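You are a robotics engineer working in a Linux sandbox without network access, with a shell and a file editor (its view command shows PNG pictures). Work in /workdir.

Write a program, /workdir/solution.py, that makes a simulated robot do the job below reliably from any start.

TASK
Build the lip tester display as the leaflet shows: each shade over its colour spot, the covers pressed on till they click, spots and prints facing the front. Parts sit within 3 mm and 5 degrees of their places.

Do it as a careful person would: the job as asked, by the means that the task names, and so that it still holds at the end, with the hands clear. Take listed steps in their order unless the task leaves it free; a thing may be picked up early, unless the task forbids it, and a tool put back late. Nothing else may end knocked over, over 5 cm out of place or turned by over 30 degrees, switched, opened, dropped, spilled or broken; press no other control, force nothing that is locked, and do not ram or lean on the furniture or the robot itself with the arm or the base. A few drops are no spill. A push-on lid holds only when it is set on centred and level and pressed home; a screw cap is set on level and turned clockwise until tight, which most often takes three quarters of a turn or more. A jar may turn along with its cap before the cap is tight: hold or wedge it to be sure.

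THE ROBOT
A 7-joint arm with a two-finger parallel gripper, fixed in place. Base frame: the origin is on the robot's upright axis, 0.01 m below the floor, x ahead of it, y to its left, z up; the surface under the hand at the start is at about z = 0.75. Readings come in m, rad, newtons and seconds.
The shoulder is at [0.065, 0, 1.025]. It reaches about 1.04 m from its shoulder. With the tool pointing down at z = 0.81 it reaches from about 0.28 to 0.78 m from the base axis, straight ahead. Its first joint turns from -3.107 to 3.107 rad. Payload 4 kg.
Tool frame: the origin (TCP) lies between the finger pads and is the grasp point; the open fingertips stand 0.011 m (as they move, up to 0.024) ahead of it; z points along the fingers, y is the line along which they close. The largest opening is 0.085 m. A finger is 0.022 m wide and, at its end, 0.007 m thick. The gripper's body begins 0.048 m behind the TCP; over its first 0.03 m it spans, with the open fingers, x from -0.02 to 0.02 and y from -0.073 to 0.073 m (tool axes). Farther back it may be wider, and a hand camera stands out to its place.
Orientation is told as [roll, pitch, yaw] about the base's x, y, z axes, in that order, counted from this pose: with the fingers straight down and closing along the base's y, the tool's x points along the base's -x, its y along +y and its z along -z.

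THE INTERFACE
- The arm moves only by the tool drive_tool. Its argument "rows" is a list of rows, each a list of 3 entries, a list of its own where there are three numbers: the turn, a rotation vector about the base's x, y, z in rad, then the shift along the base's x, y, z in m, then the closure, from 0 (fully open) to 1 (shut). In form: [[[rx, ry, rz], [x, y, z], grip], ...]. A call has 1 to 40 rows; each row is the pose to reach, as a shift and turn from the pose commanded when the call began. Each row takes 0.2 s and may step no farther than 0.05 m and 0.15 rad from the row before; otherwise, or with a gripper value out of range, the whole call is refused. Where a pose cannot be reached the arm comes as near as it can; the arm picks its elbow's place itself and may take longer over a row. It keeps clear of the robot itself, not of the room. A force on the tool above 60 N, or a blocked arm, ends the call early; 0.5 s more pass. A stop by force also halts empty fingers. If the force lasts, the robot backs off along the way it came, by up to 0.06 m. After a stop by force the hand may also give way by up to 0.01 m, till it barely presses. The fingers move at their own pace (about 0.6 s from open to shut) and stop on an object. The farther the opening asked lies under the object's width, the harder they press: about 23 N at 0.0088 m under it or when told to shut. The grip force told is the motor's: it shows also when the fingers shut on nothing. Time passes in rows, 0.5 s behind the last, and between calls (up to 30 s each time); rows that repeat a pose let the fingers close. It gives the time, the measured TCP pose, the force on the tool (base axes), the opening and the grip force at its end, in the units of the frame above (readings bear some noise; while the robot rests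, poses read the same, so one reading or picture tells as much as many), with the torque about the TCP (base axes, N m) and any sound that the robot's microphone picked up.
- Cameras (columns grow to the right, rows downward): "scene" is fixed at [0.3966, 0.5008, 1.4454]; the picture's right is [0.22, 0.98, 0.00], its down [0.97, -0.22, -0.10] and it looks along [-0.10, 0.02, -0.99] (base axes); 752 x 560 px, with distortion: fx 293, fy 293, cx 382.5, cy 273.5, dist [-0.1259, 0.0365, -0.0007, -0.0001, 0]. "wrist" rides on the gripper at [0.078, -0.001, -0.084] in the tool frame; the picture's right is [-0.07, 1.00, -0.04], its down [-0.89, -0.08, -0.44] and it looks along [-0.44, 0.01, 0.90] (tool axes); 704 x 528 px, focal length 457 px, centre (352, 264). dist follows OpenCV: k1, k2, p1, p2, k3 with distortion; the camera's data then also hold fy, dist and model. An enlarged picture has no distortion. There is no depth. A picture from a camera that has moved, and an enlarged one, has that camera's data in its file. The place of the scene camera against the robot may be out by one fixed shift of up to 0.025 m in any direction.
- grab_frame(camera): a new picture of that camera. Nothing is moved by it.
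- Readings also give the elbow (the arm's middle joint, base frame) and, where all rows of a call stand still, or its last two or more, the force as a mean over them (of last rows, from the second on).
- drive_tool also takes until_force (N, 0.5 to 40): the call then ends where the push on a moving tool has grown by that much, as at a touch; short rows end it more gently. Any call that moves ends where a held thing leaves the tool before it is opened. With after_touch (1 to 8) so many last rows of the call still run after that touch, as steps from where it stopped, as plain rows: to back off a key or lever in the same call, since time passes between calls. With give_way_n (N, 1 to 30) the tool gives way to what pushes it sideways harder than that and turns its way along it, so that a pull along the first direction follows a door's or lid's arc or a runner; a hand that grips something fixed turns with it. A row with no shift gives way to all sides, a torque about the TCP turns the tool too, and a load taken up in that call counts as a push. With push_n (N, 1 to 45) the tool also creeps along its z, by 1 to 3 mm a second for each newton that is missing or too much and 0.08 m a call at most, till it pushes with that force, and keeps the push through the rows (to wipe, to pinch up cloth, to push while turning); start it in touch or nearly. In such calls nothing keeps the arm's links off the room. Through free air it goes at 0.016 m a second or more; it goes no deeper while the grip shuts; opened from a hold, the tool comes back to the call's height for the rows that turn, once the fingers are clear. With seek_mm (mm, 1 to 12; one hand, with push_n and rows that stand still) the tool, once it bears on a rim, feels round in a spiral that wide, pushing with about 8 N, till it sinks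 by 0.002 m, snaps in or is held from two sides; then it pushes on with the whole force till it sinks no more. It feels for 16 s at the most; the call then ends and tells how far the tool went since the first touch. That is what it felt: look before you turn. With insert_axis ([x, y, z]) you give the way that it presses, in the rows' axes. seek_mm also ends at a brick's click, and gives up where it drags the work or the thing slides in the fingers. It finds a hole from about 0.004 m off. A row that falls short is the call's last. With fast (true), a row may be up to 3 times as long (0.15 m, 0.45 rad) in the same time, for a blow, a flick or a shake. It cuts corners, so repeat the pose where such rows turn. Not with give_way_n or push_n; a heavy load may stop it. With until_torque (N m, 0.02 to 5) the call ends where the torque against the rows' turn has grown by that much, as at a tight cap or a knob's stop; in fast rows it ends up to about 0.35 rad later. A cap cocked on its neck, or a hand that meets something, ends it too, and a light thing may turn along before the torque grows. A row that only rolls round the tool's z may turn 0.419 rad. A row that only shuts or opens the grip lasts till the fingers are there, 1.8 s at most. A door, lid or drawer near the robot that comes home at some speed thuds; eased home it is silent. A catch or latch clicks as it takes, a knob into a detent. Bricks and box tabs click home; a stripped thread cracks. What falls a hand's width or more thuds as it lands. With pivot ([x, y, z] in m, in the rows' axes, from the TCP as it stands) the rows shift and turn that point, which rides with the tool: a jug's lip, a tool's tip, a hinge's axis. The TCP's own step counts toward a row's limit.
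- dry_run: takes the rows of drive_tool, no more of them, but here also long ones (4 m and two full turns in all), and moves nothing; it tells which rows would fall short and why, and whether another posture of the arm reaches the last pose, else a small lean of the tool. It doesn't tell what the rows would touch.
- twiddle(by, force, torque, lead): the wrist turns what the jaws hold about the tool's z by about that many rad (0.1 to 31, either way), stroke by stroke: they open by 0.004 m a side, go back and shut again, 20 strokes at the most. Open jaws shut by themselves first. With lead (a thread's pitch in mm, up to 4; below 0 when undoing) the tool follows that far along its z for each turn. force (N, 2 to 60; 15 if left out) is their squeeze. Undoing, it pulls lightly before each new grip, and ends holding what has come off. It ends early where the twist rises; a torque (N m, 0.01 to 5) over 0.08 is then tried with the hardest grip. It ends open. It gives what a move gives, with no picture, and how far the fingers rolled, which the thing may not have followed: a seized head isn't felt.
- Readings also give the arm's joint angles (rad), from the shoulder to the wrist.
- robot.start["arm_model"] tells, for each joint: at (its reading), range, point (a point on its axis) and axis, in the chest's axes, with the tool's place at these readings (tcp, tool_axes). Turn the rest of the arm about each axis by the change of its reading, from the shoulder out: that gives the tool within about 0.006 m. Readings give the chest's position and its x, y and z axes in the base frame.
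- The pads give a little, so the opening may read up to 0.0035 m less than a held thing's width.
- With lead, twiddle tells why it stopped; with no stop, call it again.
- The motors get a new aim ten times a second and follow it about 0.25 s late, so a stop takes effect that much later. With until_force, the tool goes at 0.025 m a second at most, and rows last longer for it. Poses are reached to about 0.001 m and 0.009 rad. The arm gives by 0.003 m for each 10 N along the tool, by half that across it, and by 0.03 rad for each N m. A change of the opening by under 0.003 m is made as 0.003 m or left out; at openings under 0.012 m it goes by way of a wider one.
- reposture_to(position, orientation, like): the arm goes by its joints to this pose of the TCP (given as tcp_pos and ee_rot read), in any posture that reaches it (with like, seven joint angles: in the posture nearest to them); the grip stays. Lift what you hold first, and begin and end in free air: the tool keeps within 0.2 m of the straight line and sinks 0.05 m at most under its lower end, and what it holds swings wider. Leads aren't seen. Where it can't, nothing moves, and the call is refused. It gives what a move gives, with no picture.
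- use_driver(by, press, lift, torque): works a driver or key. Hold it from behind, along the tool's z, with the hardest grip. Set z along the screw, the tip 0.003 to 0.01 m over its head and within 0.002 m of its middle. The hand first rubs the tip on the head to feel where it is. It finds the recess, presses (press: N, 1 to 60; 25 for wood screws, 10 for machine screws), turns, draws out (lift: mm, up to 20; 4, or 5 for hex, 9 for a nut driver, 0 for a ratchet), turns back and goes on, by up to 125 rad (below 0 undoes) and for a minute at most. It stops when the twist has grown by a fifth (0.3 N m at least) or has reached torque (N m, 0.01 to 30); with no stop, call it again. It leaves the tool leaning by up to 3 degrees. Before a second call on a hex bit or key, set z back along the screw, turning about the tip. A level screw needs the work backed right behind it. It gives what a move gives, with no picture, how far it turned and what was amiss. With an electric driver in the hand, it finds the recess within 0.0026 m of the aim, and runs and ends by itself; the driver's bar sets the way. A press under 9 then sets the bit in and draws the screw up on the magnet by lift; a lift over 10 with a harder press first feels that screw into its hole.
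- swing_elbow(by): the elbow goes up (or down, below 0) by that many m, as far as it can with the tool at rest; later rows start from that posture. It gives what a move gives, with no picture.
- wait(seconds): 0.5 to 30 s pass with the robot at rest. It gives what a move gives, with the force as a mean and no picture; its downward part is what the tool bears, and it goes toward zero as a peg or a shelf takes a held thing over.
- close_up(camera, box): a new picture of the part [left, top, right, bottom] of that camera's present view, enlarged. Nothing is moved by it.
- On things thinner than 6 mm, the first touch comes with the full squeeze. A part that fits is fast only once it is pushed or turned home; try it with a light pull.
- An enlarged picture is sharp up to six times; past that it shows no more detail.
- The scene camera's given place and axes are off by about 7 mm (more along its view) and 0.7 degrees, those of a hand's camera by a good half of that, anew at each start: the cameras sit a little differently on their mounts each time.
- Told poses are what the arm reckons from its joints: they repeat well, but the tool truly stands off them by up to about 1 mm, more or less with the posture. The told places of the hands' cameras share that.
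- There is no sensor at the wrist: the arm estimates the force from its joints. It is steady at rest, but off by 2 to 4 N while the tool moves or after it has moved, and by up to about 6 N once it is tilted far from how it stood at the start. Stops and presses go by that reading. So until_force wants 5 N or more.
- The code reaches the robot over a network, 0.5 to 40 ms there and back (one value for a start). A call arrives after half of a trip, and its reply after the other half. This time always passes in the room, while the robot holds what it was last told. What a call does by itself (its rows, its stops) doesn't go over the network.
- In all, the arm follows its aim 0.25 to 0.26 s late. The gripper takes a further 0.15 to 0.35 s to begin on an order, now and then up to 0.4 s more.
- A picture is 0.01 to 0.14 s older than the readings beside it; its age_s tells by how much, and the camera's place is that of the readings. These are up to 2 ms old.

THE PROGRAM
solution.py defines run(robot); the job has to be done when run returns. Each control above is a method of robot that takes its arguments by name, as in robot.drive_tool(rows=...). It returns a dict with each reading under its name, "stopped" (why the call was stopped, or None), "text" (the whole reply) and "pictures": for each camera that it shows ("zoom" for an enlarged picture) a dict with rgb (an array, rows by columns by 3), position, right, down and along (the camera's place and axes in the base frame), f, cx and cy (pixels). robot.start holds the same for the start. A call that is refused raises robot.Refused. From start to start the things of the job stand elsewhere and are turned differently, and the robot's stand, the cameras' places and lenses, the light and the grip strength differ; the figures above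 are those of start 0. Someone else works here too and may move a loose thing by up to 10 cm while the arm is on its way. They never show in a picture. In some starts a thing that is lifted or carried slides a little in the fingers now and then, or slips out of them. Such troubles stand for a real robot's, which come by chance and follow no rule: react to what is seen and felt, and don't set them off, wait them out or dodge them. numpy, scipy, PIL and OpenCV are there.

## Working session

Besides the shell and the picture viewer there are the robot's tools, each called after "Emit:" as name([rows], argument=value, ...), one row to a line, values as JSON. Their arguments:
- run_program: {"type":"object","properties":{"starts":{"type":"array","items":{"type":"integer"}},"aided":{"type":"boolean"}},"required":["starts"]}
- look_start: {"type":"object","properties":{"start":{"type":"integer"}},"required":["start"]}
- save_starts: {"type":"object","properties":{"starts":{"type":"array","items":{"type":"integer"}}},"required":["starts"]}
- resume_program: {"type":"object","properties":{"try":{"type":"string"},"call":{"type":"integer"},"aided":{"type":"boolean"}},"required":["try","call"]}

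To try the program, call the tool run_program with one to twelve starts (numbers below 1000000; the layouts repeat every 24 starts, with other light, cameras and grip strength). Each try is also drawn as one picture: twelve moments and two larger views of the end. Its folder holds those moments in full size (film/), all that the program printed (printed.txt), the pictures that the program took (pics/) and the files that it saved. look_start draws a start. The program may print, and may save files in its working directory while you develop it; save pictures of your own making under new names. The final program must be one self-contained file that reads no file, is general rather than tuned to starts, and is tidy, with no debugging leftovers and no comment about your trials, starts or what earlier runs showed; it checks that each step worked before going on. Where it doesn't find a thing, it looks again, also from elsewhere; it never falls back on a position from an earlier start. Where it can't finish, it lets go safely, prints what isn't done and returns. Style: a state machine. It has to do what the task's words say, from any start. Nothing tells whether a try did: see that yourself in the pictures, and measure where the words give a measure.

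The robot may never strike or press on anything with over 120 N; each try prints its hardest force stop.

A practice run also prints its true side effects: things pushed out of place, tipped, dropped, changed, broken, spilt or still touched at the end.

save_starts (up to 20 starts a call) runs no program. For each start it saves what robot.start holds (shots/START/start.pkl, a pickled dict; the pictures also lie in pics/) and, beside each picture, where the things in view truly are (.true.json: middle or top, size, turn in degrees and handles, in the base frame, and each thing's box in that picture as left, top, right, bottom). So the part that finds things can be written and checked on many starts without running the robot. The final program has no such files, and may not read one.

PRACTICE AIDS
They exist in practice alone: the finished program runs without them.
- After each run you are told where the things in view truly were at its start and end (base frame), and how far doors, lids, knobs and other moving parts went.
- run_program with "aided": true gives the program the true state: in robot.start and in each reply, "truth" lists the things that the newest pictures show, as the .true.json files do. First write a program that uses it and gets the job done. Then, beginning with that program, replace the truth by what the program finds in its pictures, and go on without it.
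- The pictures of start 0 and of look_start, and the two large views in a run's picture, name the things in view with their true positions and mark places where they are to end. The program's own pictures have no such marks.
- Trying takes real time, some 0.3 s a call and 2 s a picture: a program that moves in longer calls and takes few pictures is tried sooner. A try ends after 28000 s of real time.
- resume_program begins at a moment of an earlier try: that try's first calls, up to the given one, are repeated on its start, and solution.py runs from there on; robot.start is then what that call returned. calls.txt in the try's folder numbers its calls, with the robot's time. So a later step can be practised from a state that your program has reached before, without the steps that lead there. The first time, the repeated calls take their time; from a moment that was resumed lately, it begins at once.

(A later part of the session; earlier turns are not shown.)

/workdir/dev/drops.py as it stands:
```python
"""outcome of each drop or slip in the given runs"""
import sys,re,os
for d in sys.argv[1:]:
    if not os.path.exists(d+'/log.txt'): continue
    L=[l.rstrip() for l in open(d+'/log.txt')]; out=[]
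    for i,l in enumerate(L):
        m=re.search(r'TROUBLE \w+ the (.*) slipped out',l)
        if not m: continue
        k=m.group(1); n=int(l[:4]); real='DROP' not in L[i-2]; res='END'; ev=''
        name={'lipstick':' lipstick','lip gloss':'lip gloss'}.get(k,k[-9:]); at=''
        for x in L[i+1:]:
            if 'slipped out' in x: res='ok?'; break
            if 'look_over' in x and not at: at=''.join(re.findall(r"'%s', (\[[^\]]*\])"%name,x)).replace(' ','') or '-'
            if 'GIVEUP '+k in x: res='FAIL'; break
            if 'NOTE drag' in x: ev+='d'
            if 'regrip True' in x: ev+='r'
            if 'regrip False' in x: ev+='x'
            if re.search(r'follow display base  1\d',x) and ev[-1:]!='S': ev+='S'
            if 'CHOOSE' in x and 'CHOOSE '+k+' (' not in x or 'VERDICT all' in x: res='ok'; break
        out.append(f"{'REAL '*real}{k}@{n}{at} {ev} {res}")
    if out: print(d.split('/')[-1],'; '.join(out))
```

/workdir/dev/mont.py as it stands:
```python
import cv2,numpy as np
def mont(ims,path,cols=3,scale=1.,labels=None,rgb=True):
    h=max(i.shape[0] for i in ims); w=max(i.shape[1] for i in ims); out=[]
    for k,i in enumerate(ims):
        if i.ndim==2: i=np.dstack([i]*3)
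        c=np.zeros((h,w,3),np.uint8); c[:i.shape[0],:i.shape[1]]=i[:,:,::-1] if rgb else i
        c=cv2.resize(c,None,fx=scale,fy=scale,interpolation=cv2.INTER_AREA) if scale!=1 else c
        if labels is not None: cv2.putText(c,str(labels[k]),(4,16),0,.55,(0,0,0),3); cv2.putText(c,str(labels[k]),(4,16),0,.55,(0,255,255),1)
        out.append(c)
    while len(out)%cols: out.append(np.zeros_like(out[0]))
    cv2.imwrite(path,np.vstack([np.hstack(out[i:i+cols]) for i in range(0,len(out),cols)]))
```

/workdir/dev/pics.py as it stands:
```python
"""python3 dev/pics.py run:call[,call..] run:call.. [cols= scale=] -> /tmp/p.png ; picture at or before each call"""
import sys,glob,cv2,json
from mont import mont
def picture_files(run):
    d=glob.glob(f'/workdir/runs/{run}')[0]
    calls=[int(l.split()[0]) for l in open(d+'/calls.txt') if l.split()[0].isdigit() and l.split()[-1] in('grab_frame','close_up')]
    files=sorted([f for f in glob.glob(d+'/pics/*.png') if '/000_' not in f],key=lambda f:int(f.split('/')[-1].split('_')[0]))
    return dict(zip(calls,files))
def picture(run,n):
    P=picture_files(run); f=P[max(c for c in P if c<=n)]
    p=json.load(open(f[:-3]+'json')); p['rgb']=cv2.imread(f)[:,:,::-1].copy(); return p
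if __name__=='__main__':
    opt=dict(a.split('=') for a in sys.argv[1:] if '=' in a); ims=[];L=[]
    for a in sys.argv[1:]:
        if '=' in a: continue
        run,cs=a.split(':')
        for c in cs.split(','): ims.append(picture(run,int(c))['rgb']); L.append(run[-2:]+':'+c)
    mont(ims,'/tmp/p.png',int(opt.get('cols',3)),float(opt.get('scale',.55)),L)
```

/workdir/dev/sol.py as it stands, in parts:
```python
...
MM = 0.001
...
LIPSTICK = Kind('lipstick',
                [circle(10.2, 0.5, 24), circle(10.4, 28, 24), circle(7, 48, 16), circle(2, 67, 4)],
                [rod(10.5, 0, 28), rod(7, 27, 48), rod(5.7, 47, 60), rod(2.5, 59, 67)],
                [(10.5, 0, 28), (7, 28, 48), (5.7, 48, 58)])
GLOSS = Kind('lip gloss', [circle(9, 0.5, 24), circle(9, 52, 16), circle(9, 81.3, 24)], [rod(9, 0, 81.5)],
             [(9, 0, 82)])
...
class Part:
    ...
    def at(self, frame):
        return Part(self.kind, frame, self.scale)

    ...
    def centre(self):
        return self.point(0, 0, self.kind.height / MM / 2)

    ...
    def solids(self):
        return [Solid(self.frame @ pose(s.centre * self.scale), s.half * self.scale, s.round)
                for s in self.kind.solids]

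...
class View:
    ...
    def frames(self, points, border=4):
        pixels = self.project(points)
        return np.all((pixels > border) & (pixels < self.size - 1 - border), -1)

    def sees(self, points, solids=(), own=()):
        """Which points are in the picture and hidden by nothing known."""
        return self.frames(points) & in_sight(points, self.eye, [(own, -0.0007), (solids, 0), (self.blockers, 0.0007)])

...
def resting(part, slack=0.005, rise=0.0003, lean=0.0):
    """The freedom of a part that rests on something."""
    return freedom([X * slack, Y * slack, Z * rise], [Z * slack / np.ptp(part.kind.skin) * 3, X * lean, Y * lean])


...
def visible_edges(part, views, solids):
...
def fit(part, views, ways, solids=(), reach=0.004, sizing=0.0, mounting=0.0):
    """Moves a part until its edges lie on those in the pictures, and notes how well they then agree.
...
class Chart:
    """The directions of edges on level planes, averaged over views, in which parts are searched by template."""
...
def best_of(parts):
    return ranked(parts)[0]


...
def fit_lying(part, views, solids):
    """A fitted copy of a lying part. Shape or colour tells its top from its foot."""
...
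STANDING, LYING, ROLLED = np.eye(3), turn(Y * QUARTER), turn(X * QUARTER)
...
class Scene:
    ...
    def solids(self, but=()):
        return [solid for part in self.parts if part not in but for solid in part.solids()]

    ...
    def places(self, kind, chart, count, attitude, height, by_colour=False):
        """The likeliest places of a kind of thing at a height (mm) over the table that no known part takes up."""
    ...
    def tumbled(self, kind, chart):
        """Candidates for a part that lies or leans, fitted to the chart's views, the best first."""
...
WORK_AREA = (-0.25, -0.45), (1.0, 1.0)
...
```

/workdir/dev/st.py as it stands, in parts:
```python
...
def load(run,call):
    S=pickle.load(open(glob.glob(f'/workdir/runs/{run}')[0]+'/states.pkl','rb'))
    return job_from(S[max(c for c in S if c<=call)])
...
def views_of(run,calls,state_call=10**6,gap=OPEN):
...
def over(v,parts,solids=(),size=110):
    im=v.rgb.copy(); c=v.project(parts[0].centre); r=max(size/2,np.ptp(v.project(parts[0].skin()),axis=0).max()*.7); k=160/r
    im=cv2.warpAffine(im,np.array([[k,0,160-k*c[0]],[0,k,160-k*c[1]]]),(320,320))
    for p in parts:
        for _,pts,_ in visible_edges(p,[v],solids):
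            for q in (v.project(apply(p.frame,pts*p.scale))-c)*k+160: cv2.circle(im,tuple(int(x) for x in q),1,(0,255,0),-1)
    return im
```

Emit:
run_program(starts=[113,49,54,57,67,69], aided=true)

```text
start 113: the program ran to its end; ended at 2111 s after 1160 calls; force stops 0; side effects: none; picture: runs/043_start113/film.png
truly, at the start (base frame, m): display base middle [0.294, 0.554, 0.746], turned -129.0 degrees; stepped side panel middle [0.148, 0.727, 0.781], turned -154.0 degrees; stepped side panel middle [0.115, 0.711, 0.781], turned 26.0 degrees; lipstick bar middle [0.078, 0.462, 0.743], turned 130.0 degrees; gloss bar middle [0.033, 0.606, 0.743], turned -40.0 degrees; header card middle [0.179, 0.743, 0.833], turned 116.0 degrees; price strip middle [0.083, 0.696, 0.757], turned -64.0 degrees; matt lipstick middle [0.215, 0.412, 0.766], turned -161.0 degrees; matt lipstick middle [0.305, 0.354, 0.766], turned -76.0 degrees; matt lipstick middle [0.565, 0.468, 0.766], turned -19.0 degrees; matt lipstick middle [0.306, 0.299, 0.766], turned 45.0 degrees; sealed lip gloss middle [0.577, 0.343, 0.778], turned -10.0 degrees; sealed lip gloss middle [0.526, 0.404, 0.778], turned -45.0 degrees; sealed lip gloss middle [0.501, 0.434, 0.778], turned 177.0 degrees; sealed lip gloss middle [0.552, 0.373, 0.778], turned -162.0 degrees; wand cup middle [0.386, 0.218, 0.764], turned -17.0 degrees
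truly, at the end (base frame, m): display base middle [0.294, 0.554, 0.746], turned -129.0 degrees; stepped side panel middle [0.358, 0.618, 0.784], turned -129.0 degrees; stepped side panel middle [0.245, 0.479, 0.784], turned -129.0 degrees; lipstick bar middle [0.284, 0.563, 0.784], turned -129.0 degrees; gloss bar middle [0.318, 0.536, 0.822], turned -129.0 degrees; header card middle [0.343, 0.515, 0.836], turned -129.0 degrees; price strip middle [0.274, 0.62, 0.76], turned -129.0 degrees; matt lipstick middle [0.32, 0.608, 0.812], turned -106.0 degrees; matt lipstick middle [0.297, 0.578, 0.812], turned -141.0 degrees; matt lipstick middle [0.273, 0.549, 0.812], turned -73.0 degrees; matt lipstick middle [0.249, 0.52, 0.812], turned 161.0 degrees; sealed lip gloss middle [0.354, 0.579, 0.857], turned 54.0 degrees; sealed lip gloss middle [0.33, 0.551, 0.857], turned 20.0 degrees; sealed lip gloss middle [0.306, 0.521, 0.857], turned -168.0 degrees; sealed lip gloss middle [0.282, 0.492, 0.857], turned -156.0 degrees; wand cup middle [0.217, 0.542, 0.772], turned 95.0 degrees
carry: the lipstick slipped out of the fingers
carry: the lipstick slipped out of the fingers
carry: the lip gloss slipped out of the fingers
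carry: the lip gloss slipped out of the fingers
carry: the cover slipped out of the fingers
carry: the cover slipped out of the fingers
choose: no grip brings a cover to its place
choose: no grip brings a cover to its place
choose: no grip brings a cover to its place
choose: no grip brings a cover to its place
The display is built.

start 49: the program ran to its end; ended at 1250 s after 723 calls; force stops 0; side effects: none; picture: runs/043_start49/film.png
truly, at the start (base frame, m): display base middle [0.465, 0.456, 0.756], turned -151.0 degrees; stepped side panel middle [0.37, 0.717, 0.796], turned -148.0 degrees; stepped side panel middle [0.335, 0.695, 0.796], turned -148.0 degrees; lipstick bar middle [0.233, 0.605, 0.753], turned 138.0 degrees; gloss bar middle [0.196, 0.526, 0.753], turned 127.0 degrees; header card middle [0.404, 0.738, 0.856], turned 122.0 degrees; price strip middle [0.301, 0.674, 0.769], turned -58.0 degrees; matt lipstick middle [0.398, 0.261, 0.779], turned 104.0 degrees; matt lipstick middle [0.718, 0.3, 0.779], turned 4.0 degrees; matt lipstick middle [0.507, 0.134, 0.779], turned -166.0 degrees; matt lipstick middle [0.643, 0.388, 0.779], turned 64.0 degrees; sealed lip gloss middle [0.66, 0.213, 0.793], turned -116.0 degrees; sealed lip gloss middle [0.636, 0.251, 0.793], turned 167.0 degrees; sealed lip gloss middle [0.684, 0.175, 0.793], turned 35.0 degrees; sealed lip gloss middle [0.611, 0.289, 0.793], turned 109.0 degrees; wand cup middle [0.46, 0.125, 0.777], turned -81.0 degrees
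truly, at the end (base frame, m): display base middle [0.465, 0.456, 0.756], turned -151.0 degrees; stepped side panel middle [0.381, 0.397, 0.799], turned -151.0 degrees; stepped side panel middle [0.56, 0.497, 0.799], turned -151.0 degrees; lipstick bar middle [0.458, 0.47, 0.8], turned -151.0 degrees; gloss bar middle [0.482, 0.426, 0.844], turned -151.0 degrees; header card middle [0.5, 0.393, 0.86], turned -151.0 degrees; price strip middle [0.47, 0.535, 0.773], turned -151.0 degrees; matt lipstick middle [0.516, 0.501, 0.832], turned 178.0 degrees; matt lipstick middle [0.478, 0.481, 0.832], turned -157.0 degrees; matt lipstick middle [0.44, 0.46, 0.832], turned -75.0 degrees; matt lipstick middle [0.403, 0.439, 0.832], turned -5.0 degrees; sealed lip gloss middle [0.539, 0.457, 0.883], turned -75.0 degrees; sealed lip gloss middle [0.502, 0.437, 0.883], turned -179.0 degrees; sealed lip gloss middle [0.464, 0.416, 0.883], turned 63.0 degrees; sealed lip gloss middle [0.426, 0.396, 0.883], turned 127.0 degrees; wand cup middle [0.378, 0.474, 0.786], turned 24.0 degrees
carry: the side panel slipped out of the fingers
carry: the lipstick slipped out of the fingers
carry: the lipstick slipped out of the fingers
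carry: the lip gloss slipped out of the fingers
carry: the cover slipped out of the fingers
The display is built.

start 54: the program ran to its end; ended at 732 s after 467 calls; force stops 0; side effects: none; picture: runs/043_start54/film.png
truly, at the start (base frame, m): display base middle [0.496, 0.337, 0.761], turned -179.0 degrees; stepped side panel middle [0.613, 0.604, 0.799], turned -144.0 degrees; stepped side panel middle [0.581, 0.58, 0.799], turned 36.0 degrees; lipstick bar middle [0.337, 0.609, 0.758], turned 98.0 degrees; gloss bar middle [0.445, 0.578, 0.758], turned -63.0 degrees; header card middle [0.643, 0.626, 0.855], turned 126.0 degrees; price strip middle [0.551, 0.558, 0.774], turned -54.0 degrees; matt lipstick middle [0.474, 0.142, 0.783], turned 170.0 degrees; matt lipstick middle [0.7, 0.267, 0.783], turned 147.0 degrees; matt lipstick middle [0.712, 0.216, 0.783], turned -178.0 degrees; matt lipstick middle [0.523, -0.012, 0.783], turned -7.0 degrees; sealed lip gloss middle [0.715, 0.088, 0.796], turned -1.0 degrees; sealed lip gloss middle [0.726, 0.047, 0.796], turned -142.0 degrees; sealed lip gloss middle [0.704, 0.129, 0.796], turned -135.0 degrees; sealed lip gloss middle [0.737, 0.006, 0.796], turned 30.0 degrees; wand cup middle [0.567, 0.195, 0.781], turned -4.0 degrees
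truly, at the end (base frame, m): display base middle [0.496, 0.337, 0.761], turned -179.0 degrees; stepped side panel middle [0.673, 0.298, 0.753], turned -168.0 degrees; stepped side panel middle [0.4, 0.326, 0.802], turned -179.0 degrees; lipstick bar middle [0.337, 0.609, 0.758], turned 98.0 degrees; gloss bar middle [0.445, 0.578, 0.758], turned -63.0 degrees; header card middle [0.643, 0.626, 0.855], turned 126.0 degrees; price strip middle [0.551, 0.558, 0.774], turned -54.0 degrees; matt lipstick middle [0.474, 0.142, 0.783], turned 170.0 degrees; matt lipstick middle [0.715, 0.255, 0.783], turned 148.0 degrees; matt lipstick middle [0.712, 0.216, 0.783], turned -178.0 degrees; matt lipstick middle [0.523, -0.012, 0.783], turned -7.0 degrees; sealed lip gloss middle [0.715, 0.088, 0.796], turned -1.0 degrees; sealed lip gloss middle [0.726, 0.047, 0.796], turned -142.0 degrees; sealed lip gloss middle [0.704, 0.129, 0.796], turned -135.0 degrees; sealed lip gloss middle [0.737, 0.006, 0.796], turned 30.0 degrees; wand cup middle [0.567, 0.195, 0.781], turned -4.0 degrees
carry: the side panel slipped out of the fingers
Not done: 1 x side panel, 1 x lipstick bar, 1 x gloss bar, 4 x lipstick, 4 x lip gloss, 4 x cover, 1 x wand cup, 1 x price strip, 1 x header card

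start 57: the program ran to its end; ended at 1776 s after 1010 calls; force stops 0; side effects: none; picture: runs/043_start57/film.png
truly, at the start (base frame, m): display base middle [0.378, 0.554, 0.762], turned 33.0 degrees; stepped side panel middle [0.163, 0.772, 0.798], turned -134.0 degrees; stepped side panel middle [0.137, 0.744, 0.798], turned -134.0 degrees; lipstick bar middle [-0.016, 0.599, 0.759], turned 132.0 degrees; gloss bar middle [0.076, 0.628, 0.759], turned -41.0 degrees; header card middle [0.189, 0.798, 0.854], turned 136.0 degrees; price strip middle [0.111, 0.718, 0.774], turned -44.0 degrees; matt lipstick middle [0.441, 0.451, 0.783], turned -45.0 degrees; matt lipstick middle [0.421, 0.212, 0.783], turned -129.0 degrees; matt lipstick middle [0.361, 0.294, 0.783], turned 70.0 degrees; matt lipstick middle [0.652, 0.367, 0.783], turned 114.0 degrees; sealed lip gloss middle [0.545, 0.409, 0.795], turned -66.0 degrees; sealed lip gloss middle [0.57, 0.376, 0.795], turned -124.0 degrees; sealed lip gloss middle [0.594, 0.342, 0.795], turned 177.0 degrees; sealed lip gloss middle [0.52, 0.442, 0.795], turned -18.0 degrees; wand cup middle [0.297, 0.381, 0.781], turned 57.0 degrees
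truly, at the end (base frame, m): display base middle [0.378, 0.554, 0.762], turned 33.0 degrees; stepped side panel middle [0.293, 0.512, 0.801], turned 33.0 degrees; stepped side panel middle [0.451, 0.614, 0.801], turned 33.0 degrees; lipstick bar middle [0.386, 0.541, 0.808], turned 31.0 degrees; gloss bar middle [0.361, 0.581, 0.842], turned 33.0 degrees; header card middle [0.342, 0.611, 0.857], turned 33.0 degrees; price strip middle [0.378, 0.483, 0.777], turned 33.0 degrees; matt lipstick middle [0.334, 0.509, 0.834], turned -18.0 degrees; matt lipstick middle [0.367, 0.529, 0.836], turned -47.0 degrees; matt lipstick middle [0.422, 0.213, 0.76], turned -149.0 degrees; matt lipstick middle [0.435, 0.57, 0.841], turned -159.0 degrees; sealed lip gloss middle [0.311, 0.548, 0.878], turned -52.0 degrees; sealed lip gloss middle [0.344, 0.57, 0.878], turned -61.0 degrees; sealed lip gloss middle [0.377, 0.591, 0.878], turned -118.0 degrees; sealed lip gloss middle [0.411, 0.613, 0.878], turned -32.0 degrees; wand cup middle [0.459, 0.542, 0.789], turned -56.0 degrees
survey: the display base was not found
carry: the side panel slipped out of the fingers
carry: the lipstick slipped out of the fingers
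carry: the lipstick slipped out of the fingers
carry: the lip gloss slipped out of the fingers
align: the lipstick is not seen where it was
The display is built.

start 67: the program ran to its end; ended at 2170 s after 1199 calls; force stops 0; side effects: none; picture: runs/043_start67/film.png
truly, at the start (base frame, m): display base middle [0.523, 0.542, 0.745], turned 114.0 degrees; stepped side panel middle [0.415, 0.78, 0.779], turned -123.0 degrees; stepped side panel middle [0.395, 0.749, 0.779], turned 57.0 degrees; lipstick bar middle [0.254, 0.56, 0.742], turned -39.0 degrees; gloss bar middle [0.31, 0.678, 0.742], turned -49.0 degrees; header card middle [0.434, 0.809, 0.832], turned 147.0 degrees; price strip middle [0.376, 0.72, 0.756], turned -33.0 degrees; matt lipstick middle [0.34, 0.434, 0.765], turned 15.0 degrees; matt lipstick middle [0.459, 0.201, 0.765], turned 147.0 degrees; matt lipstick middle [0.544, 0.189, 0.765], turned 29.0 degrees; matt lipstick middle [0.403, 0.318, 0.765], turned -159.0 degrees; sealed lip gloss middle [0.652, 0.393, 0.777], turned -96.0 degrees; sealed lip gloss middle [0.692, 0.325, 0.777], turned -172.0 degrees; sealed lip gloss middle [0.672, 0.359, 0.777], turned -174.0 degrees; sealed lip gloss middle [0.712, 0.291, 0.777], turned 0.0 degrees; wand cup middle [0.388, 0.41, 0.763], turned 60.0 degrees
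truly, at the end (base frame, m): display base middle [0.495, 0.522, 0.745], turned 114.0 degrees; stepped side panel middle [0.523, 0.437, 0.782], turned 114.0 degrees; stepped side panel middle [0.451, 0.601, 0.782], turned 114.0 degrees; lipstick bar middle [0.508, 0.529, 0.783], turned 114.0 degrees; gloss bar middle [0.468, 0.512, 0.821], turned 114.0 degrees; header card middle [0.438, 0.497, 0.835], turned 114.0 degrees; price strip middle [0.562, 0.512, 0.759], turned 114.0 degrees; matt lipstick middle [0.34, 0.434, 0.765], turned 15.0 degrees; matt lipstick middle [0.459, 0.201, 0.765], turned 147.0 degrees; matt lipstick middle [0.37, 0.291, 0.743], turned -21.0 degrees; matt lipstick middle [0.486, 0.581, 0.811], turned 151.0 degrees; sealed lip gloss middle [0.652, 0.393, 0.777], turned -96.0 degrees; sealed lip gloss middle [0.692, 0.325, 0.777], turned -172.0 degrees; sealed lip gloss middle [0.776, 0.448, 0.742], turned 53.0 degrees; sealed lip gloss middle [0.446, 0.564, 0.855], turned 68.0 degrees; wand cup middle [0.519, 0.597, 0.77], turned 37.0 degrees
carry: the lipstick slipped out of the fingers
carry: the lip gloss slipped out of the fingers
carry: the cover slipped out of the fingers
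carry: the cover slipped out of the fingers
The display is built.

start 69: the program ran to its end; ended at 1434 s after 827 calls; force stops 0; side effects: lb cap brown was dropped, not set down; picture: runs/043_start69/film.png
truly, at the start (base frame, m): display base middle [0.315, 0.522, 0.754], turned 55.0 degrees; stepped side panel middle [0.138, 0.695, 0.791], turned -101.0 degrees; stepped side panel middle [0.13, 0.656, 0.791], turned 79.0 degrees; lipstick bar middle [-0.072, 0.493, 0.751], turned 165.0 degrees; gloss bar middle [0.061, 0.513, 0.751], turned -27.0 degrees; header card middle [0.145, 0.732, 0.848], turned 169.0 degrees; price strip middle [0.122, 0.62, 0.766], turned -11.0 degrees; matt lipstick middle [0.447, 0.117, 0.775], turned 29.0 degrees; matt lipstick middle [0.389, 0.199, 0.775], turned -91.0 degrees; matt lipstick middle [0.641, 0.363, 0.775], turned 140.0 degrees; matt lipstick middle [0.275, 0.369, 0.775], turned 67.0 degrees; sealed lip gloss middle [0.507, 0.488, 0.788], turned -95.0 degrees; sealed lip gloss middle [0.588, 0.463, 0.788], turned 111.0 degrees; sealed lip gloss middle [0.467, 0.501, 0.788], turned 124.0 degrees; sealed lip gloss middle [0.548, 0.475, 0.788], turned -34.0 degrees; wand cup middle [0.306, 0.271, 0.773], turned 30.0 degrees
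truly, at the end (base frame, m): display base middle [0.315, 0.522, 0.754], turned 55.0 degrees; stepped side panel middle [0.252, 0.45, 0.794], turned 55.0 degrees; stepped side panel middle [0.361, 0.607, 0.794], turned 55.0 degrees; lipstick bar middle [0.327, 0.515, 0.795], turned 55.0 degrees; gloss bar middle [0.288, 0.541, 0.836], turned 55.0 degrees; header card middle [0.26, 0.56, 0.851], turned 55.0 degrees; price strip middle [0.342, 0.454, 0.769], turned 55.0 degrees; matt lipstick middle [0.292, 0.466, 0.825], turned 129.0 degrees; matt lipstick middle [0.315, 0.499, 0.825], turned -53.0 degrees; matt lipstick middle [0.338, 0.533, 0.825], turned -136.0 degrees; matt lipstick middle [0.361, 0.566, 0.825], turned 112.0 degrees; sealed lip gloss middle [0.254, 0.491, 0.873], turned -75.0 degrees; sealed lip gloss middle [0.277, 0.525, 0.873], turned 135.0 degrees; sealed lip gloss middle [0.3, 0.558, 0.873], turned 163.0 degrees; sealed lip gloss middle [0.324, 0.59, 0.873], turned -103.0 degrees; wand cup middle [0.396, 0.543, 0.781], turned -58.0 degrees
carry: the side panel slipped out of the fingers
carry: the lipstick slipped out of the fingers
carry: the lipstick slipped out of the fingers
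carry: the lip gloss slipped out of the fingers
carry: the lip gloss slipped out of the fingers
carry: the cover slipped out of the fingers
carry: the cover slipped out of the fingers
choose: no grip brings a cover to its place
choose: no grip brings a cover to its place
choose: no grip brings a cover to its place
choose: no grip brings a cover to its place
The display is built.
```

```bash
cd /workdir && python3 dev/drops.py runs/043*; grep -h "VERDICT\|real \|Error" runs/043*/log.txt | cut -c1-200
```

```text
043_start113 lipstick@228- S ok?; lipstick@403-  ok; lip gloss@531[421,470,743] S ok?; lip gloss@683[355,490,759]  ok; cover@737-  ok?; cover@788- SxSxSxSxS FAIL
043_start49 side panel@165-  ok; lipstick@263[707,368,755] r ok?; lipstick@348[308,550,755]  ok; lip gloss@421-  ok; cover@505-  ok
043_start54 side panel@163[673,298,753] xxxxxxxxxxxxxxxxxx END
043_start57 side panel@205- x ok; lipstick@323[409,307,766]  ok?; lipstick@397[448,530,784] rS FAIL; lip gloss@810-  ok
043_start67 lipstick@276[370,291,743] S FAIL; lip gloss@639[776,448,742] S FAIL; cover@967-  ok?; cover@1010-  ok
043_start69 side panel@201-  ok; lipstick@268[253,330,752]  ok?; lipstick@311-  ok; lip gloss@391[488,569,751]  ok?; lip gloss@426[428,496,751] xd ok; cover@577-  ok?; cover@598- xSxSxSxS FAIL
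1159 2111 NOTE VERDICT ['lipstick[-1.7  1.4 -0.5] y0 t0']
1159 2111 real 2406 cpu 663 MB 1020
 722 1249 NOTE VERDICT ['lipstick[-1.7  1.5 -0. ] y0 t0', 'lipstick[-2.2  1.  -0. ] y0 t0', 'price strip[ 0.5 -0.4  0.8] y0 t3']
 722 1249 real 1304 cpu 231 MB 989
 466  731 NOTE VERDICT ['side panel[-80.5  32.  -47.8] y11 t90', 'lipstick bar[ 154.2 -259.6  -44.4] y-83 t0', 'gloss bar[  46.8 -273.6  -84.7] y116 t0', 'lipstick[-157.   100.9  -49.1] y0 t0', 'lipst
 466  731 real 704 cpu 111 MB 400
1009 1776 NOTE VERDICT ['lipstick bar[-0.4 -0.5  5.5] y-2 t4', 'lipstick[-2.2  1.   2.4] y0 t4', 'lipstick[-3.1 -0.2  4.4] y0 t4', 'lipstick[36.8 -2.8  9.4] y0 t4', 'lipstick[-2.7 -2.8  9.4] y0 t4']
1009 1776 real 2064 cpu 589 MB 990
1198 2170 NOTE VERDICT ['lipstick[113.9  -1.7  -0.2] y0 t0', 'lipstick[76.3 -1.7 -0.2] y0 t0', 'lipstick[38.8 -1.7 -0.2] y0 t0', 'lip gloss[114.6  -1.9  -0.6] y0 t0', 'lip gloss[77.1 -1.9 -0.6] y0 t0'
1198 2170 real 2569 cpu 876 MB 1011
 826 1434 NOTE VERDICT ['lipstick[ 1.5  1.9 -0.1] y0 t0', 'lipstick[ 1.3  1.9 -0.1] y0 t0', 'lipstick[ 2.   2.6 -0.1] y0 t0', 'lipstick[ 1.9  2.7 -0.1] y0 t0']
 826 1434 real 1420 cpu 259 MB 926
```

```bash
cd /workdir && f() { awk -v a=$2 -v b=$3 '$1>=a && $1<=b' runs/$1/log.txt | grep -v "refit follow\|refit review\|swing_elbow" | sed 's/  */ /g' | cut -c1-135; }; f 043_start67 276 400 | head -24; echo; f 043_start67 639 700 | head -9; echo;  f 043_start57 397 500 | head -28
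```

```text
 276 478 NOTE DROP 1 gap 0.0
 276 478 NOTE forget lipstick [547.8 209.7 903.5] 0.96
 276 478 TROUBLE carry the lipstick slipped out of the fingers -> recover tcp [546.6 209.4 912.1] gap 0.0
 282 486 look_over 3 [(' lipstick', [370, 291, 743], -21.0, 89)]
 288 493 refit inspect cover lying 3 0.25 d [ 2.4 3.7 -3.3] -
 288 493 NOTE forget cover [558.8 230. 742.5] 0.25
 292 499 refit inspect lipstick 2 0.09 d [-1.9 -2.8 -0. ] err[287.4 69.5 -0.4] yaw - tilt 0
 296 505 refit inspect lipstick 2 0.20 d [ 1.2 -1. 0. ] err[112.3 32.5 -0.4] yaw - tilt 0
 300 511 refit inspect lipstick 2 0.27 d [ 1.9 1.6 -0. ] err[247.2 117.1 -0.4] yaw - tilt 0
 306 549 refit inspect lipstick lying 3 0.26 d [ 6.1 -1.5 4.1] err[-14.9 14.1 -16. ] yaw - tilt 0
 312 556 refit inspect lipstick lying 3 0.33 d [-10.2 1.2 3.9] err[270.1 78.2 3. ] yaw - tilt 0
 318 563 refit inspect lipstick lying 3 0.58 d [ 0.7 -1.3 -1.8] err[117.6 27.4 -21.4] yaw - tilt 0
 322 569 refit inspect cover 2 0.08 d [-1.8 0.5 0. ] -
 326 573 refit inspect cover 2 0.28 d [-3.1 -5.6 0.1] -
 330 578 refit inspect cover 2 0.31 d [ 1.7 -5.1 0. ] -
 336 599 refit inspect cover lying 3 0.23 d [-9.1 -5.6 -9.1] -
 342 606 refit inspect cover lying 3 0.32 d [ 0.3 -1.2 -1.6] -
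 348 612 refit inspect cover lying 3 0.85 d [-0.3 -0.2 0.9] -
 375 648 refit inspect lipstick 2 0.18 d [ 0.1 -1.2 -0. ] err[ 45. -105. -0.4] yaw - tilt 0
 379 652 refit inspect lipstick 2 0.19 d [0.5 0.7 0.1] err[ 30.4 -68.7 -0.4] yaw - tilt 0
 383 656 refit inspect lipstick 2 0.21 d [0.7 0.7 0. ] err[ 15.5 -34.3 -0.4] yaw - tilt 0
 387 665 refit inspect lipstick 2 0.05 d [-2. -3.8 0. ] err[ -45.9 -320.3 -0.4] yaw - tilt 0
 392 673 refit inspect lipstick 2 0.11 d [-5.1 2.8 0. ] err[-234.9 -480.1 -0.4] yaw - tilt 0
 398 711 refit inspect lipstick lying 3 0.35 d [ 2.9 3.1 -3.4] err[ 460.6 -296.9 -28.1] yaw - tilt 0

 639 1143 NOTE DROP 1 gap 0.0
 639 1143 NOTE forget lip gloss [628.4 407.4 879.4] 0.96
 639 1143 TROUBLE carry the lip gloss slipped out of the fingers -> recover tcp [627.8 405. 915.7] gap 0.0
 645 1151 look_over 3 [(' lipstick', [370, 291, 743], -21.0, 89), ('lip gloss', [776, 448, 742], 53.0, 90)]
 649 1156 refit inspect lip gloss 2 0.28 d [ 2.2 -2.1 -0. ] err[-84.5 -36. -1. ] yaw - tilt 0
 653 1160 refit inspect lip gloss 2 0.16 d [ 0.4 0.6 -0. ] err[-67.3 -64.1 -1. ] yaw - tilt 0
 657 1165 refit inspect lip gloss 2 0.31 d [ 2.1 -1.5 0. ] err[-8.1 13.1 -0.9] yaw - tilt 0
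 663 1194 refit inspect lip gloss lying 3 0.43 d [-1.7 -4. -3.6] err[-11.3 -34.5 -93.5] yaw - tilt 0
 669 1201 refit inspect lip gloss lying 3 0.19 d [11.2 6.9 -7.1] err[ 30.5 80. -109.1] yaw - tilt 0

 397 683 NOTE DROP 10 gap 0.0
 397 683 NOTE forget lipstick [402.1 458.1 857.1] 0.85
 397 683 TROUBLE carry the lipstick slipped out of the fingers -> recover tcp [408.8 441.1 869.3] gap 0.0
 403 692 look_over 3 [(' lipstick', [448, 530, 784], 10.0, 89)]
 409 728 refit inspect lipstick lying 3 0.85 d [ 0.1 0.1 -1.6] err[ 0.1 0.2 -0.3] yaw - tilt 89
 413 734 refit inspect cover 2 0.28 d [-0.3 -2.9 -0.1] -
 419 756 refit inspect cover lying 3 0.13 d [ 7. 0.7 -9.9] -
 425 764 refit inspect cover lying 3 0.87 d [ 0.4 0.3 -0.8] -
 425 764 study lipstick [448.1 530.2 783.7] [122.5, 70.0, 59.0] err[ 0.1 0.2 -0.3] yaw - tilt 89
 425 764 CHOOSE lipstick (-20, 0, 5) cost 0.0 width 21 tilt 0 [ 0. 0. 39.9] lean 0
 427 768 refit approach lipstick 1 0.92 d [-0.1 -0.1 0.1] err[ 0.1 0.3 -0. ] yaw - tilt 0
 430 771 refit pick lipstick 1 0.92 d [-0.2 -0.1 0.1] err[-0.2 0.2 0.1] yaw - tilt 0
 432 775 picked gap 20.7 q [ 0.6 0.5 0.1 1.9 -0.1 0.7 0.1] F [-0.2, -1.8, 1.2]
 434 779 refit align lipstick bar 1 0.94 d [0.4 0.6 0.3] err[ 0.3 0.6 -0. ] yaw -0.0 tilt 0
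 434 779 in hand: belief err[-0.2 -0.2 -0.1] yaw - tilt 1 firm 0.82 
 437 785 down [0.3 0.7 0.6] F [-0.2, -1.0, 1.5] q [ 1. 0.9 -0.2 1.1 0.1 1.1 0.8]
 440 787 refit check lipstick 1 0.82 d [0.8 1.3 0. ] err[ 0.1 -0.4 -0.2] yaw - tilt 0
 440 787 CHOOSE lipstick (-60, 0, 5) cost 0.4 width 21 tilt 5 [ 1.2 0. 40.8] lean 0
 442 791 refit approach lipstick 1 0.92 d [-0.3 0.1 -0. ] err[ 0.3 -0. -0.1] yaw - tilt 0
 445 795 refit pick lipstick 1 0.92 d [-0.1 -0.1 -0. ] err[ 0.3 -0.1 -0.1] yaw - tilt 0
 447 798 picked gap 20.4 q [ 0.9 0.8 0. 1.4 -0. 0.9 0.1] F [0.7, -1.3, 0.1]
 449 801 refit align lipstick bar 1 0.83 d [0.4 1.4 0.2] err[ 0.3 0.4 -0.1] yaw -0.2 tilt 0
 449 801 in hand: belief err[-0.4 -0.3 0.6] yaw - tilt 0 firm 0.80 
 452 807 down [0.3 0.2 0.6] F [0.9, -1.1, -0.6] q [ 1. 0.8 -0.1 1.4 0.1 0.9 0.5]
 455 810 refit check lipstick 1 0.84 d [0.6 1.5 0. ] err[-0.2 0.4 -0.2] yaw - tilt 0
 455 810 NOTE regrip True [ 0.5 -0.9 0. 404.3 240.8 759.8]
 455 810 CHOOSE lipstick (20, 0, 5) parking cost 0.3 width 21 tilt 90 [20.1 0. 26.8] lean 90
 457 820 refit approach lipstick lying 1 0.83 d [ 0.1 -0.1 -0.1] err[ 0.2 0.2 -0.4] yaw - tilt 89
```

```bash
cd /workdir && f() { awk -v a=$2 -v b=$3 '$1>=a && $1<=b' runs/$1/log.txt | grep -v "refit follow\|refit review\|swing_elbow" | sed 's/  */ /g' | cut -c1-125; }; f 043_start57 458 520 | head -14; cd dev; python3 pics.py 043_start67:278,282,641 043_start57:457,460,476 cols=3 scale=0.55
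```

```text
 462 827 refit pick display base 1 0.82 d [-0. -0.1 0. ] err[-0.2 0.3 -0.7] yaw -0.1 tilt 0
 462 827 picked gap 20.4 q [ 0.9 1.1 -0.2 0.7 0.1 1.4 0.7] F [0.5, -0.3, -0.3]
 463 834 in hand: belief err[ 94.2 -297.5 -26.1] yaw - tilt 13 firm 0.00 lying
 466 838 down [ 0.1 -0.1 0.6] F [0.5, 0.2, 0.5] q [ 0.8 0.7 0.4 2. -0.5 0.6 -1.2]
 474 852 look_over 3 [('stick bar', [381, 544, 824], 34.0, 12), (' lipstick', [327, 509, 840], -5.0, 12), (' lipstick', [358,
 478 858 refit inspect lipstick 2 0.63 d [-2.1 1.4 -0.1] err[ 6.9 2.4 -9.3] yaw - tilt 12
 482 862 refit inspect lipstick 2 0.41 d [-3.5 -1.5 0.1] err[ 7.5 -1. -17.2] yaw - tilt 12
 482 862 NOTE forget lipstick [369.1 531.4 830.8] 0.41
 486 867 refit inspect lipstick 2 0.15 d [-1.4 0.7 0. ] err[ 10.8 1.1 -33.2] yaw - tilt 12
 486 867 NOTE forget lipstick [435.2 574.4 830.8] 0.15
 492 876 refit inspect lipstick lying 3 0.83 d [1.4 0.7 0.4] err[ 0.5 -0. 0.2] yaw - tilt 90
 496 883 refit inspect lipstick 2 0.12 d [-0.5 2.9 0. ] err[116.6 182.3 22.6] yaw - tilt 90
 500 889 refit inspect lipstick 2 0.17 d [-0.6 1.7 -0. ] err[140.1 149.1 22.4] yaw - tilt 90
 504 893 refit inspect lipstick 2 0.20 d [-0.3 2.7 0. ] err[ 92.1 -146.9 -81.5] yaw - tilt 12
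```

View /tmp/p.png

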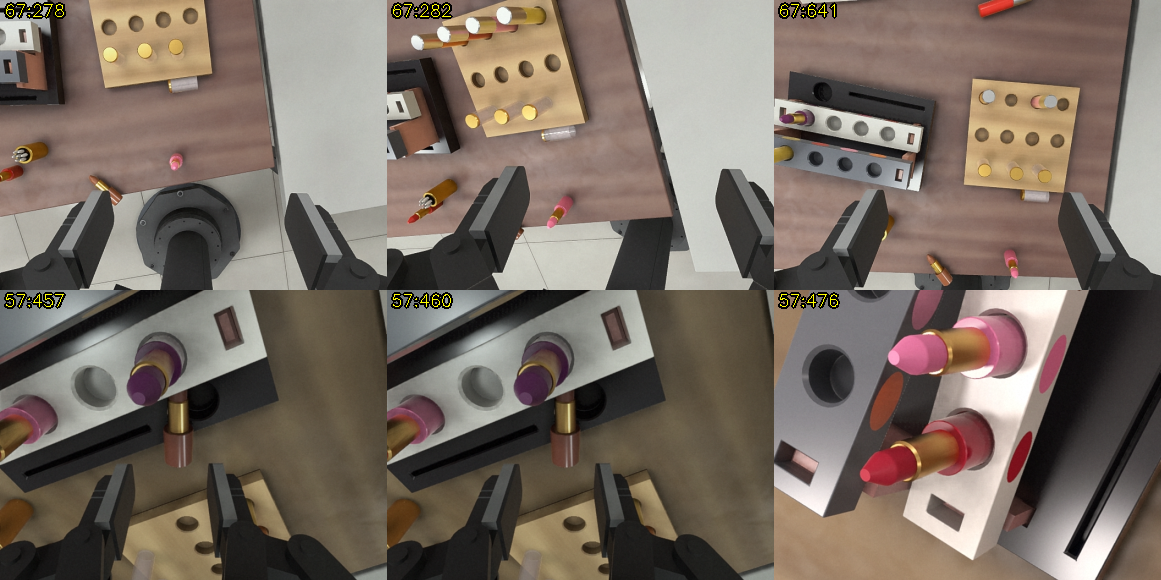

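```bash
cd /workdir/dev && export OMP_NUM_THREADS=1 && grep "refit follow display base  1[0-9]" ../runs/043_start67/log.txt | cut -c1-5 | uniq | tr '\n' ' '; grep "refit follow display base  1[0-9]" ../runs/043_start113/log.txt | cut -c1-5 | uniq | tr '\n' ' '; grep "study lip" ../runs/043_start113/log.txt | awk '$1>200' | cut -c1-110; cat > t38.py <<'E'
"""rank of the true place in the searches for a lost tube: run state_call kind x,y,z(mm) first_call last_call"""
from st import *
def test(run,state,kind,c,a,b):
    j=load(run,state); sc=j.scene; c=np.array(c)*MM; V=views_of(run,range(a,b+1))
    ch=Chart(V,*WORK_AREA,.002,sc.leaflets); print(run,kind.name,len(V),'seen in',sum(v.sees(c[None],sc.solids())[0] for v in V))
    for col in (False,True):
        P=list(sc.places(kind,ch,40,LYING,3,col))
        k=[(i,round(p.match,2),((p.centre-c)*1e3).round().tolist(),float(round(fit(p.at(p.frame),V,resting(p,.003,.004,.1),sc.solids()).match,2)),float(round(fit_lying(p,V,sc.solids()).match,2))) for i,p in enumerate(P) if np.linalg.norm((p.centre-c)[:2])<.025]
        print('  ',[(round(p.match,2),p.centre[:2].round(2).tolist()) for p in P[:3]],round(P[-1].match,2),k)
    if 'full' in sys.argv: print('  ',[(float(round(p.match,2)),(p.centre*1e3).round().tolist(),len(visible_edges(p,V,sc.solids())),sum(len(e[1]) for e in visible_edges(p,V,sc.solids()))) for p in sc.tumbled(kind,ch)[:8]])
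CASES=[('043_start67',348,LIPSTICK,(370,291,743),349,371),('043_start67',690,GLOSS,(776,448,742),676,698)]
for c in CASES: test(*c)
E
python3 t38.py full
```

```text
 371   432   504   569   708   779   842   912   284   341   581   640   838   903  1010  1034  1057  1083   394  719   study lipstick [177.5 469.7 744.5] [179.0, 56.0, 59.0] err[ 0.5 -0.3  0.5] yaw - tilt 90
 413  764   study lipstick [123.3 410.2 766.1] [113.5, 37.0, 30.0] err[0.3 0.2 0.1] yaw - tilt 0
 674 1216   study lip gloss [421.5 469.9 742.7] [217.0, 186.0, 94.0] err[ 0.5 -0.1 -0.3] yaw - tilt 90
 708 1293   study lip gloss [355.4 489.5 758.8] [206.0, 175.5, 88.0] err[ 0.4 -0.5 -0.2] yaw - tilt 63
043_start67 lipstick 11 seen in 2
   [(0.57, [0.37, 0.29]), (0.51, [0.92, -0.1]), (0.5, [0.55, 0.29])] 0.43 [(0, 0.57, [4.0, 1.0, 3.0], 0.33, 0.38), (29, 0.44, [4.0, -17.0, 3.0], 0.22, 0.29)]
   [(34.34, [1.0, -0.11]), (30.72, [0.32, 0.45]), (29.28, [0.35, 0.45])] 15.7 []
   [(0.43, [917.0, -99.0, 740.0], 2, 153), (0.4, [466.0, 564.0, 798.0], 3, 103), (0.39, [129.0, 779.0, 750.0], 1, 80), (0.39, [912.0, -63.0, 754.0], 2, 148), (0.38, [374.0, 290.0, 747.0], 2, 122), (0.38, [241.0, 877.0, 764.0], 1, 73), (0.37, [87.0, 657.0, 841.0], 2, 107), (0.34, [92.0, 647.0, 801.0], 1, 70)]
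043_start67 lip gloss 11 seen in 0
   [(0.67, [0.54, 0.31]), (0.66, [0.54, 0.29]), (0.63, [0.92, -0.23])] 0.46 []
   [(33.64, [0.33, 0.45]), (31.14, [0.36, 0.42]), (27.55, [0.35, 0.42])] 10.57 []
   [(0.6, [62.0, 697.0, 842.0], 1, 69), (0.55, [916.0, -236.0, 752.0], 1, 81), (0.55, [581.0, 486.0, 753.0], 2, 73), (0.54, [100.0, 640.0, 842.0], 1, 81), (0.53, [73.0, 681.0, 838.0], 1, 81), (0.51, [924.0, -246.0, 751.0], 1, 81), (0.48, [911.0, -244.0, 763.0], 1, 81), (0.47, [410.0, 525.0, 770.0], 2, 162)]
```

```bash
cd /workdir/dev && export OMP_NUM_THREADS=1 && sed -i "s/^CASES=.*/CASES=[('043_start67',348,LIPSTICK,(370,291,743),349,371),('043_start67',690,GLOSS,(776,448,742),686,708),('043_start113',280,LIPSTICK,(177,470,744),262,284),('043_start113',280,LIPSTICK,(177,470,744),229,235),('043_start113',570,GLOSS,(421,470,743),559,581),('043_start113',570,GLOSS,(421,470,743),532,538)]/; s/^for c in CASES: test(\*c)/if __name__=='__main__':\n    for c in CASES: test(*c)/" t38.py && python3 t38.py && cat > /tmp/a.py <<'E'
from t38 import *
from mont import mont
ims=[];L=[]
for run,state,kind,c,a,b in CASES:
    j=load(run,state); sc=j.scene; c=np.array(c)*MM; V=[v for v in views_of(run,range(a,b+1)) if v.frames(c)]
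    ch=Chart(V,c-.03,c+.03,.002); p=best_of(fit_lying(p,V,sc.solids()) for p in sc.places(kind,ch,3,LYING,1))
    for v in V[:4]: ims.append(over(v,[p],sc.solids())); L.append(f'{v.call} {p.match:.2f}')
mont(ims,'/tmp/p.png',7,.6,L)
E
PYTHONPATH=$PYTHONPATH:. python3 /tmp/a.py
```

```text
043_start67 lipstick 11 seen in 2
   [(0.57, [0.37, 0.29]), (0.51, [0.92, -0.1]), (0.5, [0.55, 0.29])] 0.43 [(0, 0.57, [4.0, 1.0, 3.0], 0.33, 0.38), (29, 0.44, [4.0, -17.0, 3.0], 0.22, 0.29)]
   [(34.34, [1.0, -0.11]), (30.72, [0.32, 0.45]), (29.28, [0.35, 0.45])] 15.7 []
043_start67 lip gloss 11 seen in 3
   [(0.63, [0.35, 0.71]), (0.62, [0.37, 0.7]), (0.61, [0.32, 0.73])] 0.5 []
   [(37.31, [0.35, 0.42]), (31.95, [0.33, 0.45]), (29.19, [0.36, 0.42])] 15.56 []
043_start113 lipstick 12 seen in 3
   [(0.6, [0.18, 0.47]), (0.55, [0.11, 0.82]), (0.52, [0.1, 0.83])] 0.41 [(0, 0.6, [-1.0, 0.0, 3.0], 0.47, 0.47), (25, 0.43, [7.0, -10.0, 3.0], 0.24, 0.31)]
   [(54.79, [0.18, 0.47]), (45.39, [0.19, 0.46]), (40.03, [0.21, 0.46])] 14.18 [(0, 54.79, [1.0, 0.0, 3.0], 0.43, 0.45), (1, 45.39, [17.0, -6.0, 3.0], 0.15, 0.28), (9, 28.12, [11.0, 8.0, 3.0], 0.19, 0.29), (12, 23.97, [5.0, -12.0, 3.0], 0.1, 0.23), (14, 21.77, [-11.0, 2.0, 3.0], 0.19, 0.25), (31, 15.71, [-17.0, 18.0, 3.0], 0.13, 0.25)]
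043_start113 lipstick 3 seen in 2
   [(0.51, [-0.01, 0.85]), (0.5, [0.0, 0.83]), (0.5, [0.01, 0.85])] 0.34 []
   [(22.96, [0.14, 0.45]), (22.12, [0.23, 0.45]), (19.31, [0.08, 0.81])] 8.17 []
043_start113 lip gloss 12 seen in 3
   [(0.72, [0.42, 0.47]), (0.58, [0.1, 0.84]), (0.57, [0.44, 0.28])] 0.48 [(0, 0.72, [-1.0, 0.0, 2.0], 0.51, 0.51), (8, 0.55, [9.0, -8.0, 2.0], 0.33, 0.35), (19, 0.52, [-11.0, 10.0, 2.0], 0.26, 0.28)]
   [(52.1, [0.43, 0.46]), (38.47, [0.94, 0.0]), (36.51, [0.95, 0.01])] 13.05 [(0, 52.1, [7.0, -6.0, 2.0], 0.36, 0.38), (3, 35.61, [-1.0, 4.0, 2.0], 0.42, 0.51), (5, 33.25, [17.0, -14.0, 2.0], 0.35, 0.39), (13, 23.1, [-17.0, 16.0, 2.0], 0.29, 0.29), (31, 14.73, [-3.0, 16.0, 2.0], 0.09, 0.17), (33, 14.55, [-5.0, -10.0, 2.0], 0.24, 0.42), (36, 13.75, [-13.0, 0.0, 2.0], 0.11, 0.19)]
043_start113 lip gloss 3 seen in 3
   [(0.71, [0.42, 0.47]), (0.58, [0.43, 0.46]), (0.52, [0.41, 0.48])] 0.41 [(0, 0.71, [-1.0, -2.0, 2.0], 0.41, 0.56), (1, 0.58, [11.0, -8.0, 2.0], 0.39, 0.47), (2, 0.52, [-9.0, 8.0, 2.0], 0.31, 0.27), (38, 0.41, [-13.0, -4.0, 2.0], 0.22, 0.27)]
   [(54.08, [0.43, 0.46]), (38.78, [0.42, 0.47]), (32.3, [0.44, 0.46])] 8.7 [(0, 54.08, [7.0, -6.0, 2.0], 0.39, 0.58), (1, 38.78, [-1.0, 4.0, 2.0], 0.54, 0.57), (2, 32.3, [17.0, -14.0, 2.0], 0.45, 0.42), (5, 22.26, [-15.0, 12.0, 2.0], 0.21, 0.29), (11, 15.87, [-13.0, 0.0, 2.0], 0.07, 0.25), (12, 14.58, [-3.0, 16.0, 2.0], 0.09, 0.17), (24, 10.46, [-5.0, -10.0, 2.0], 0.26, 0.27), (30, 9.16, [19.0, -2.0, 2.0], 0.2, 0.27)]
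```

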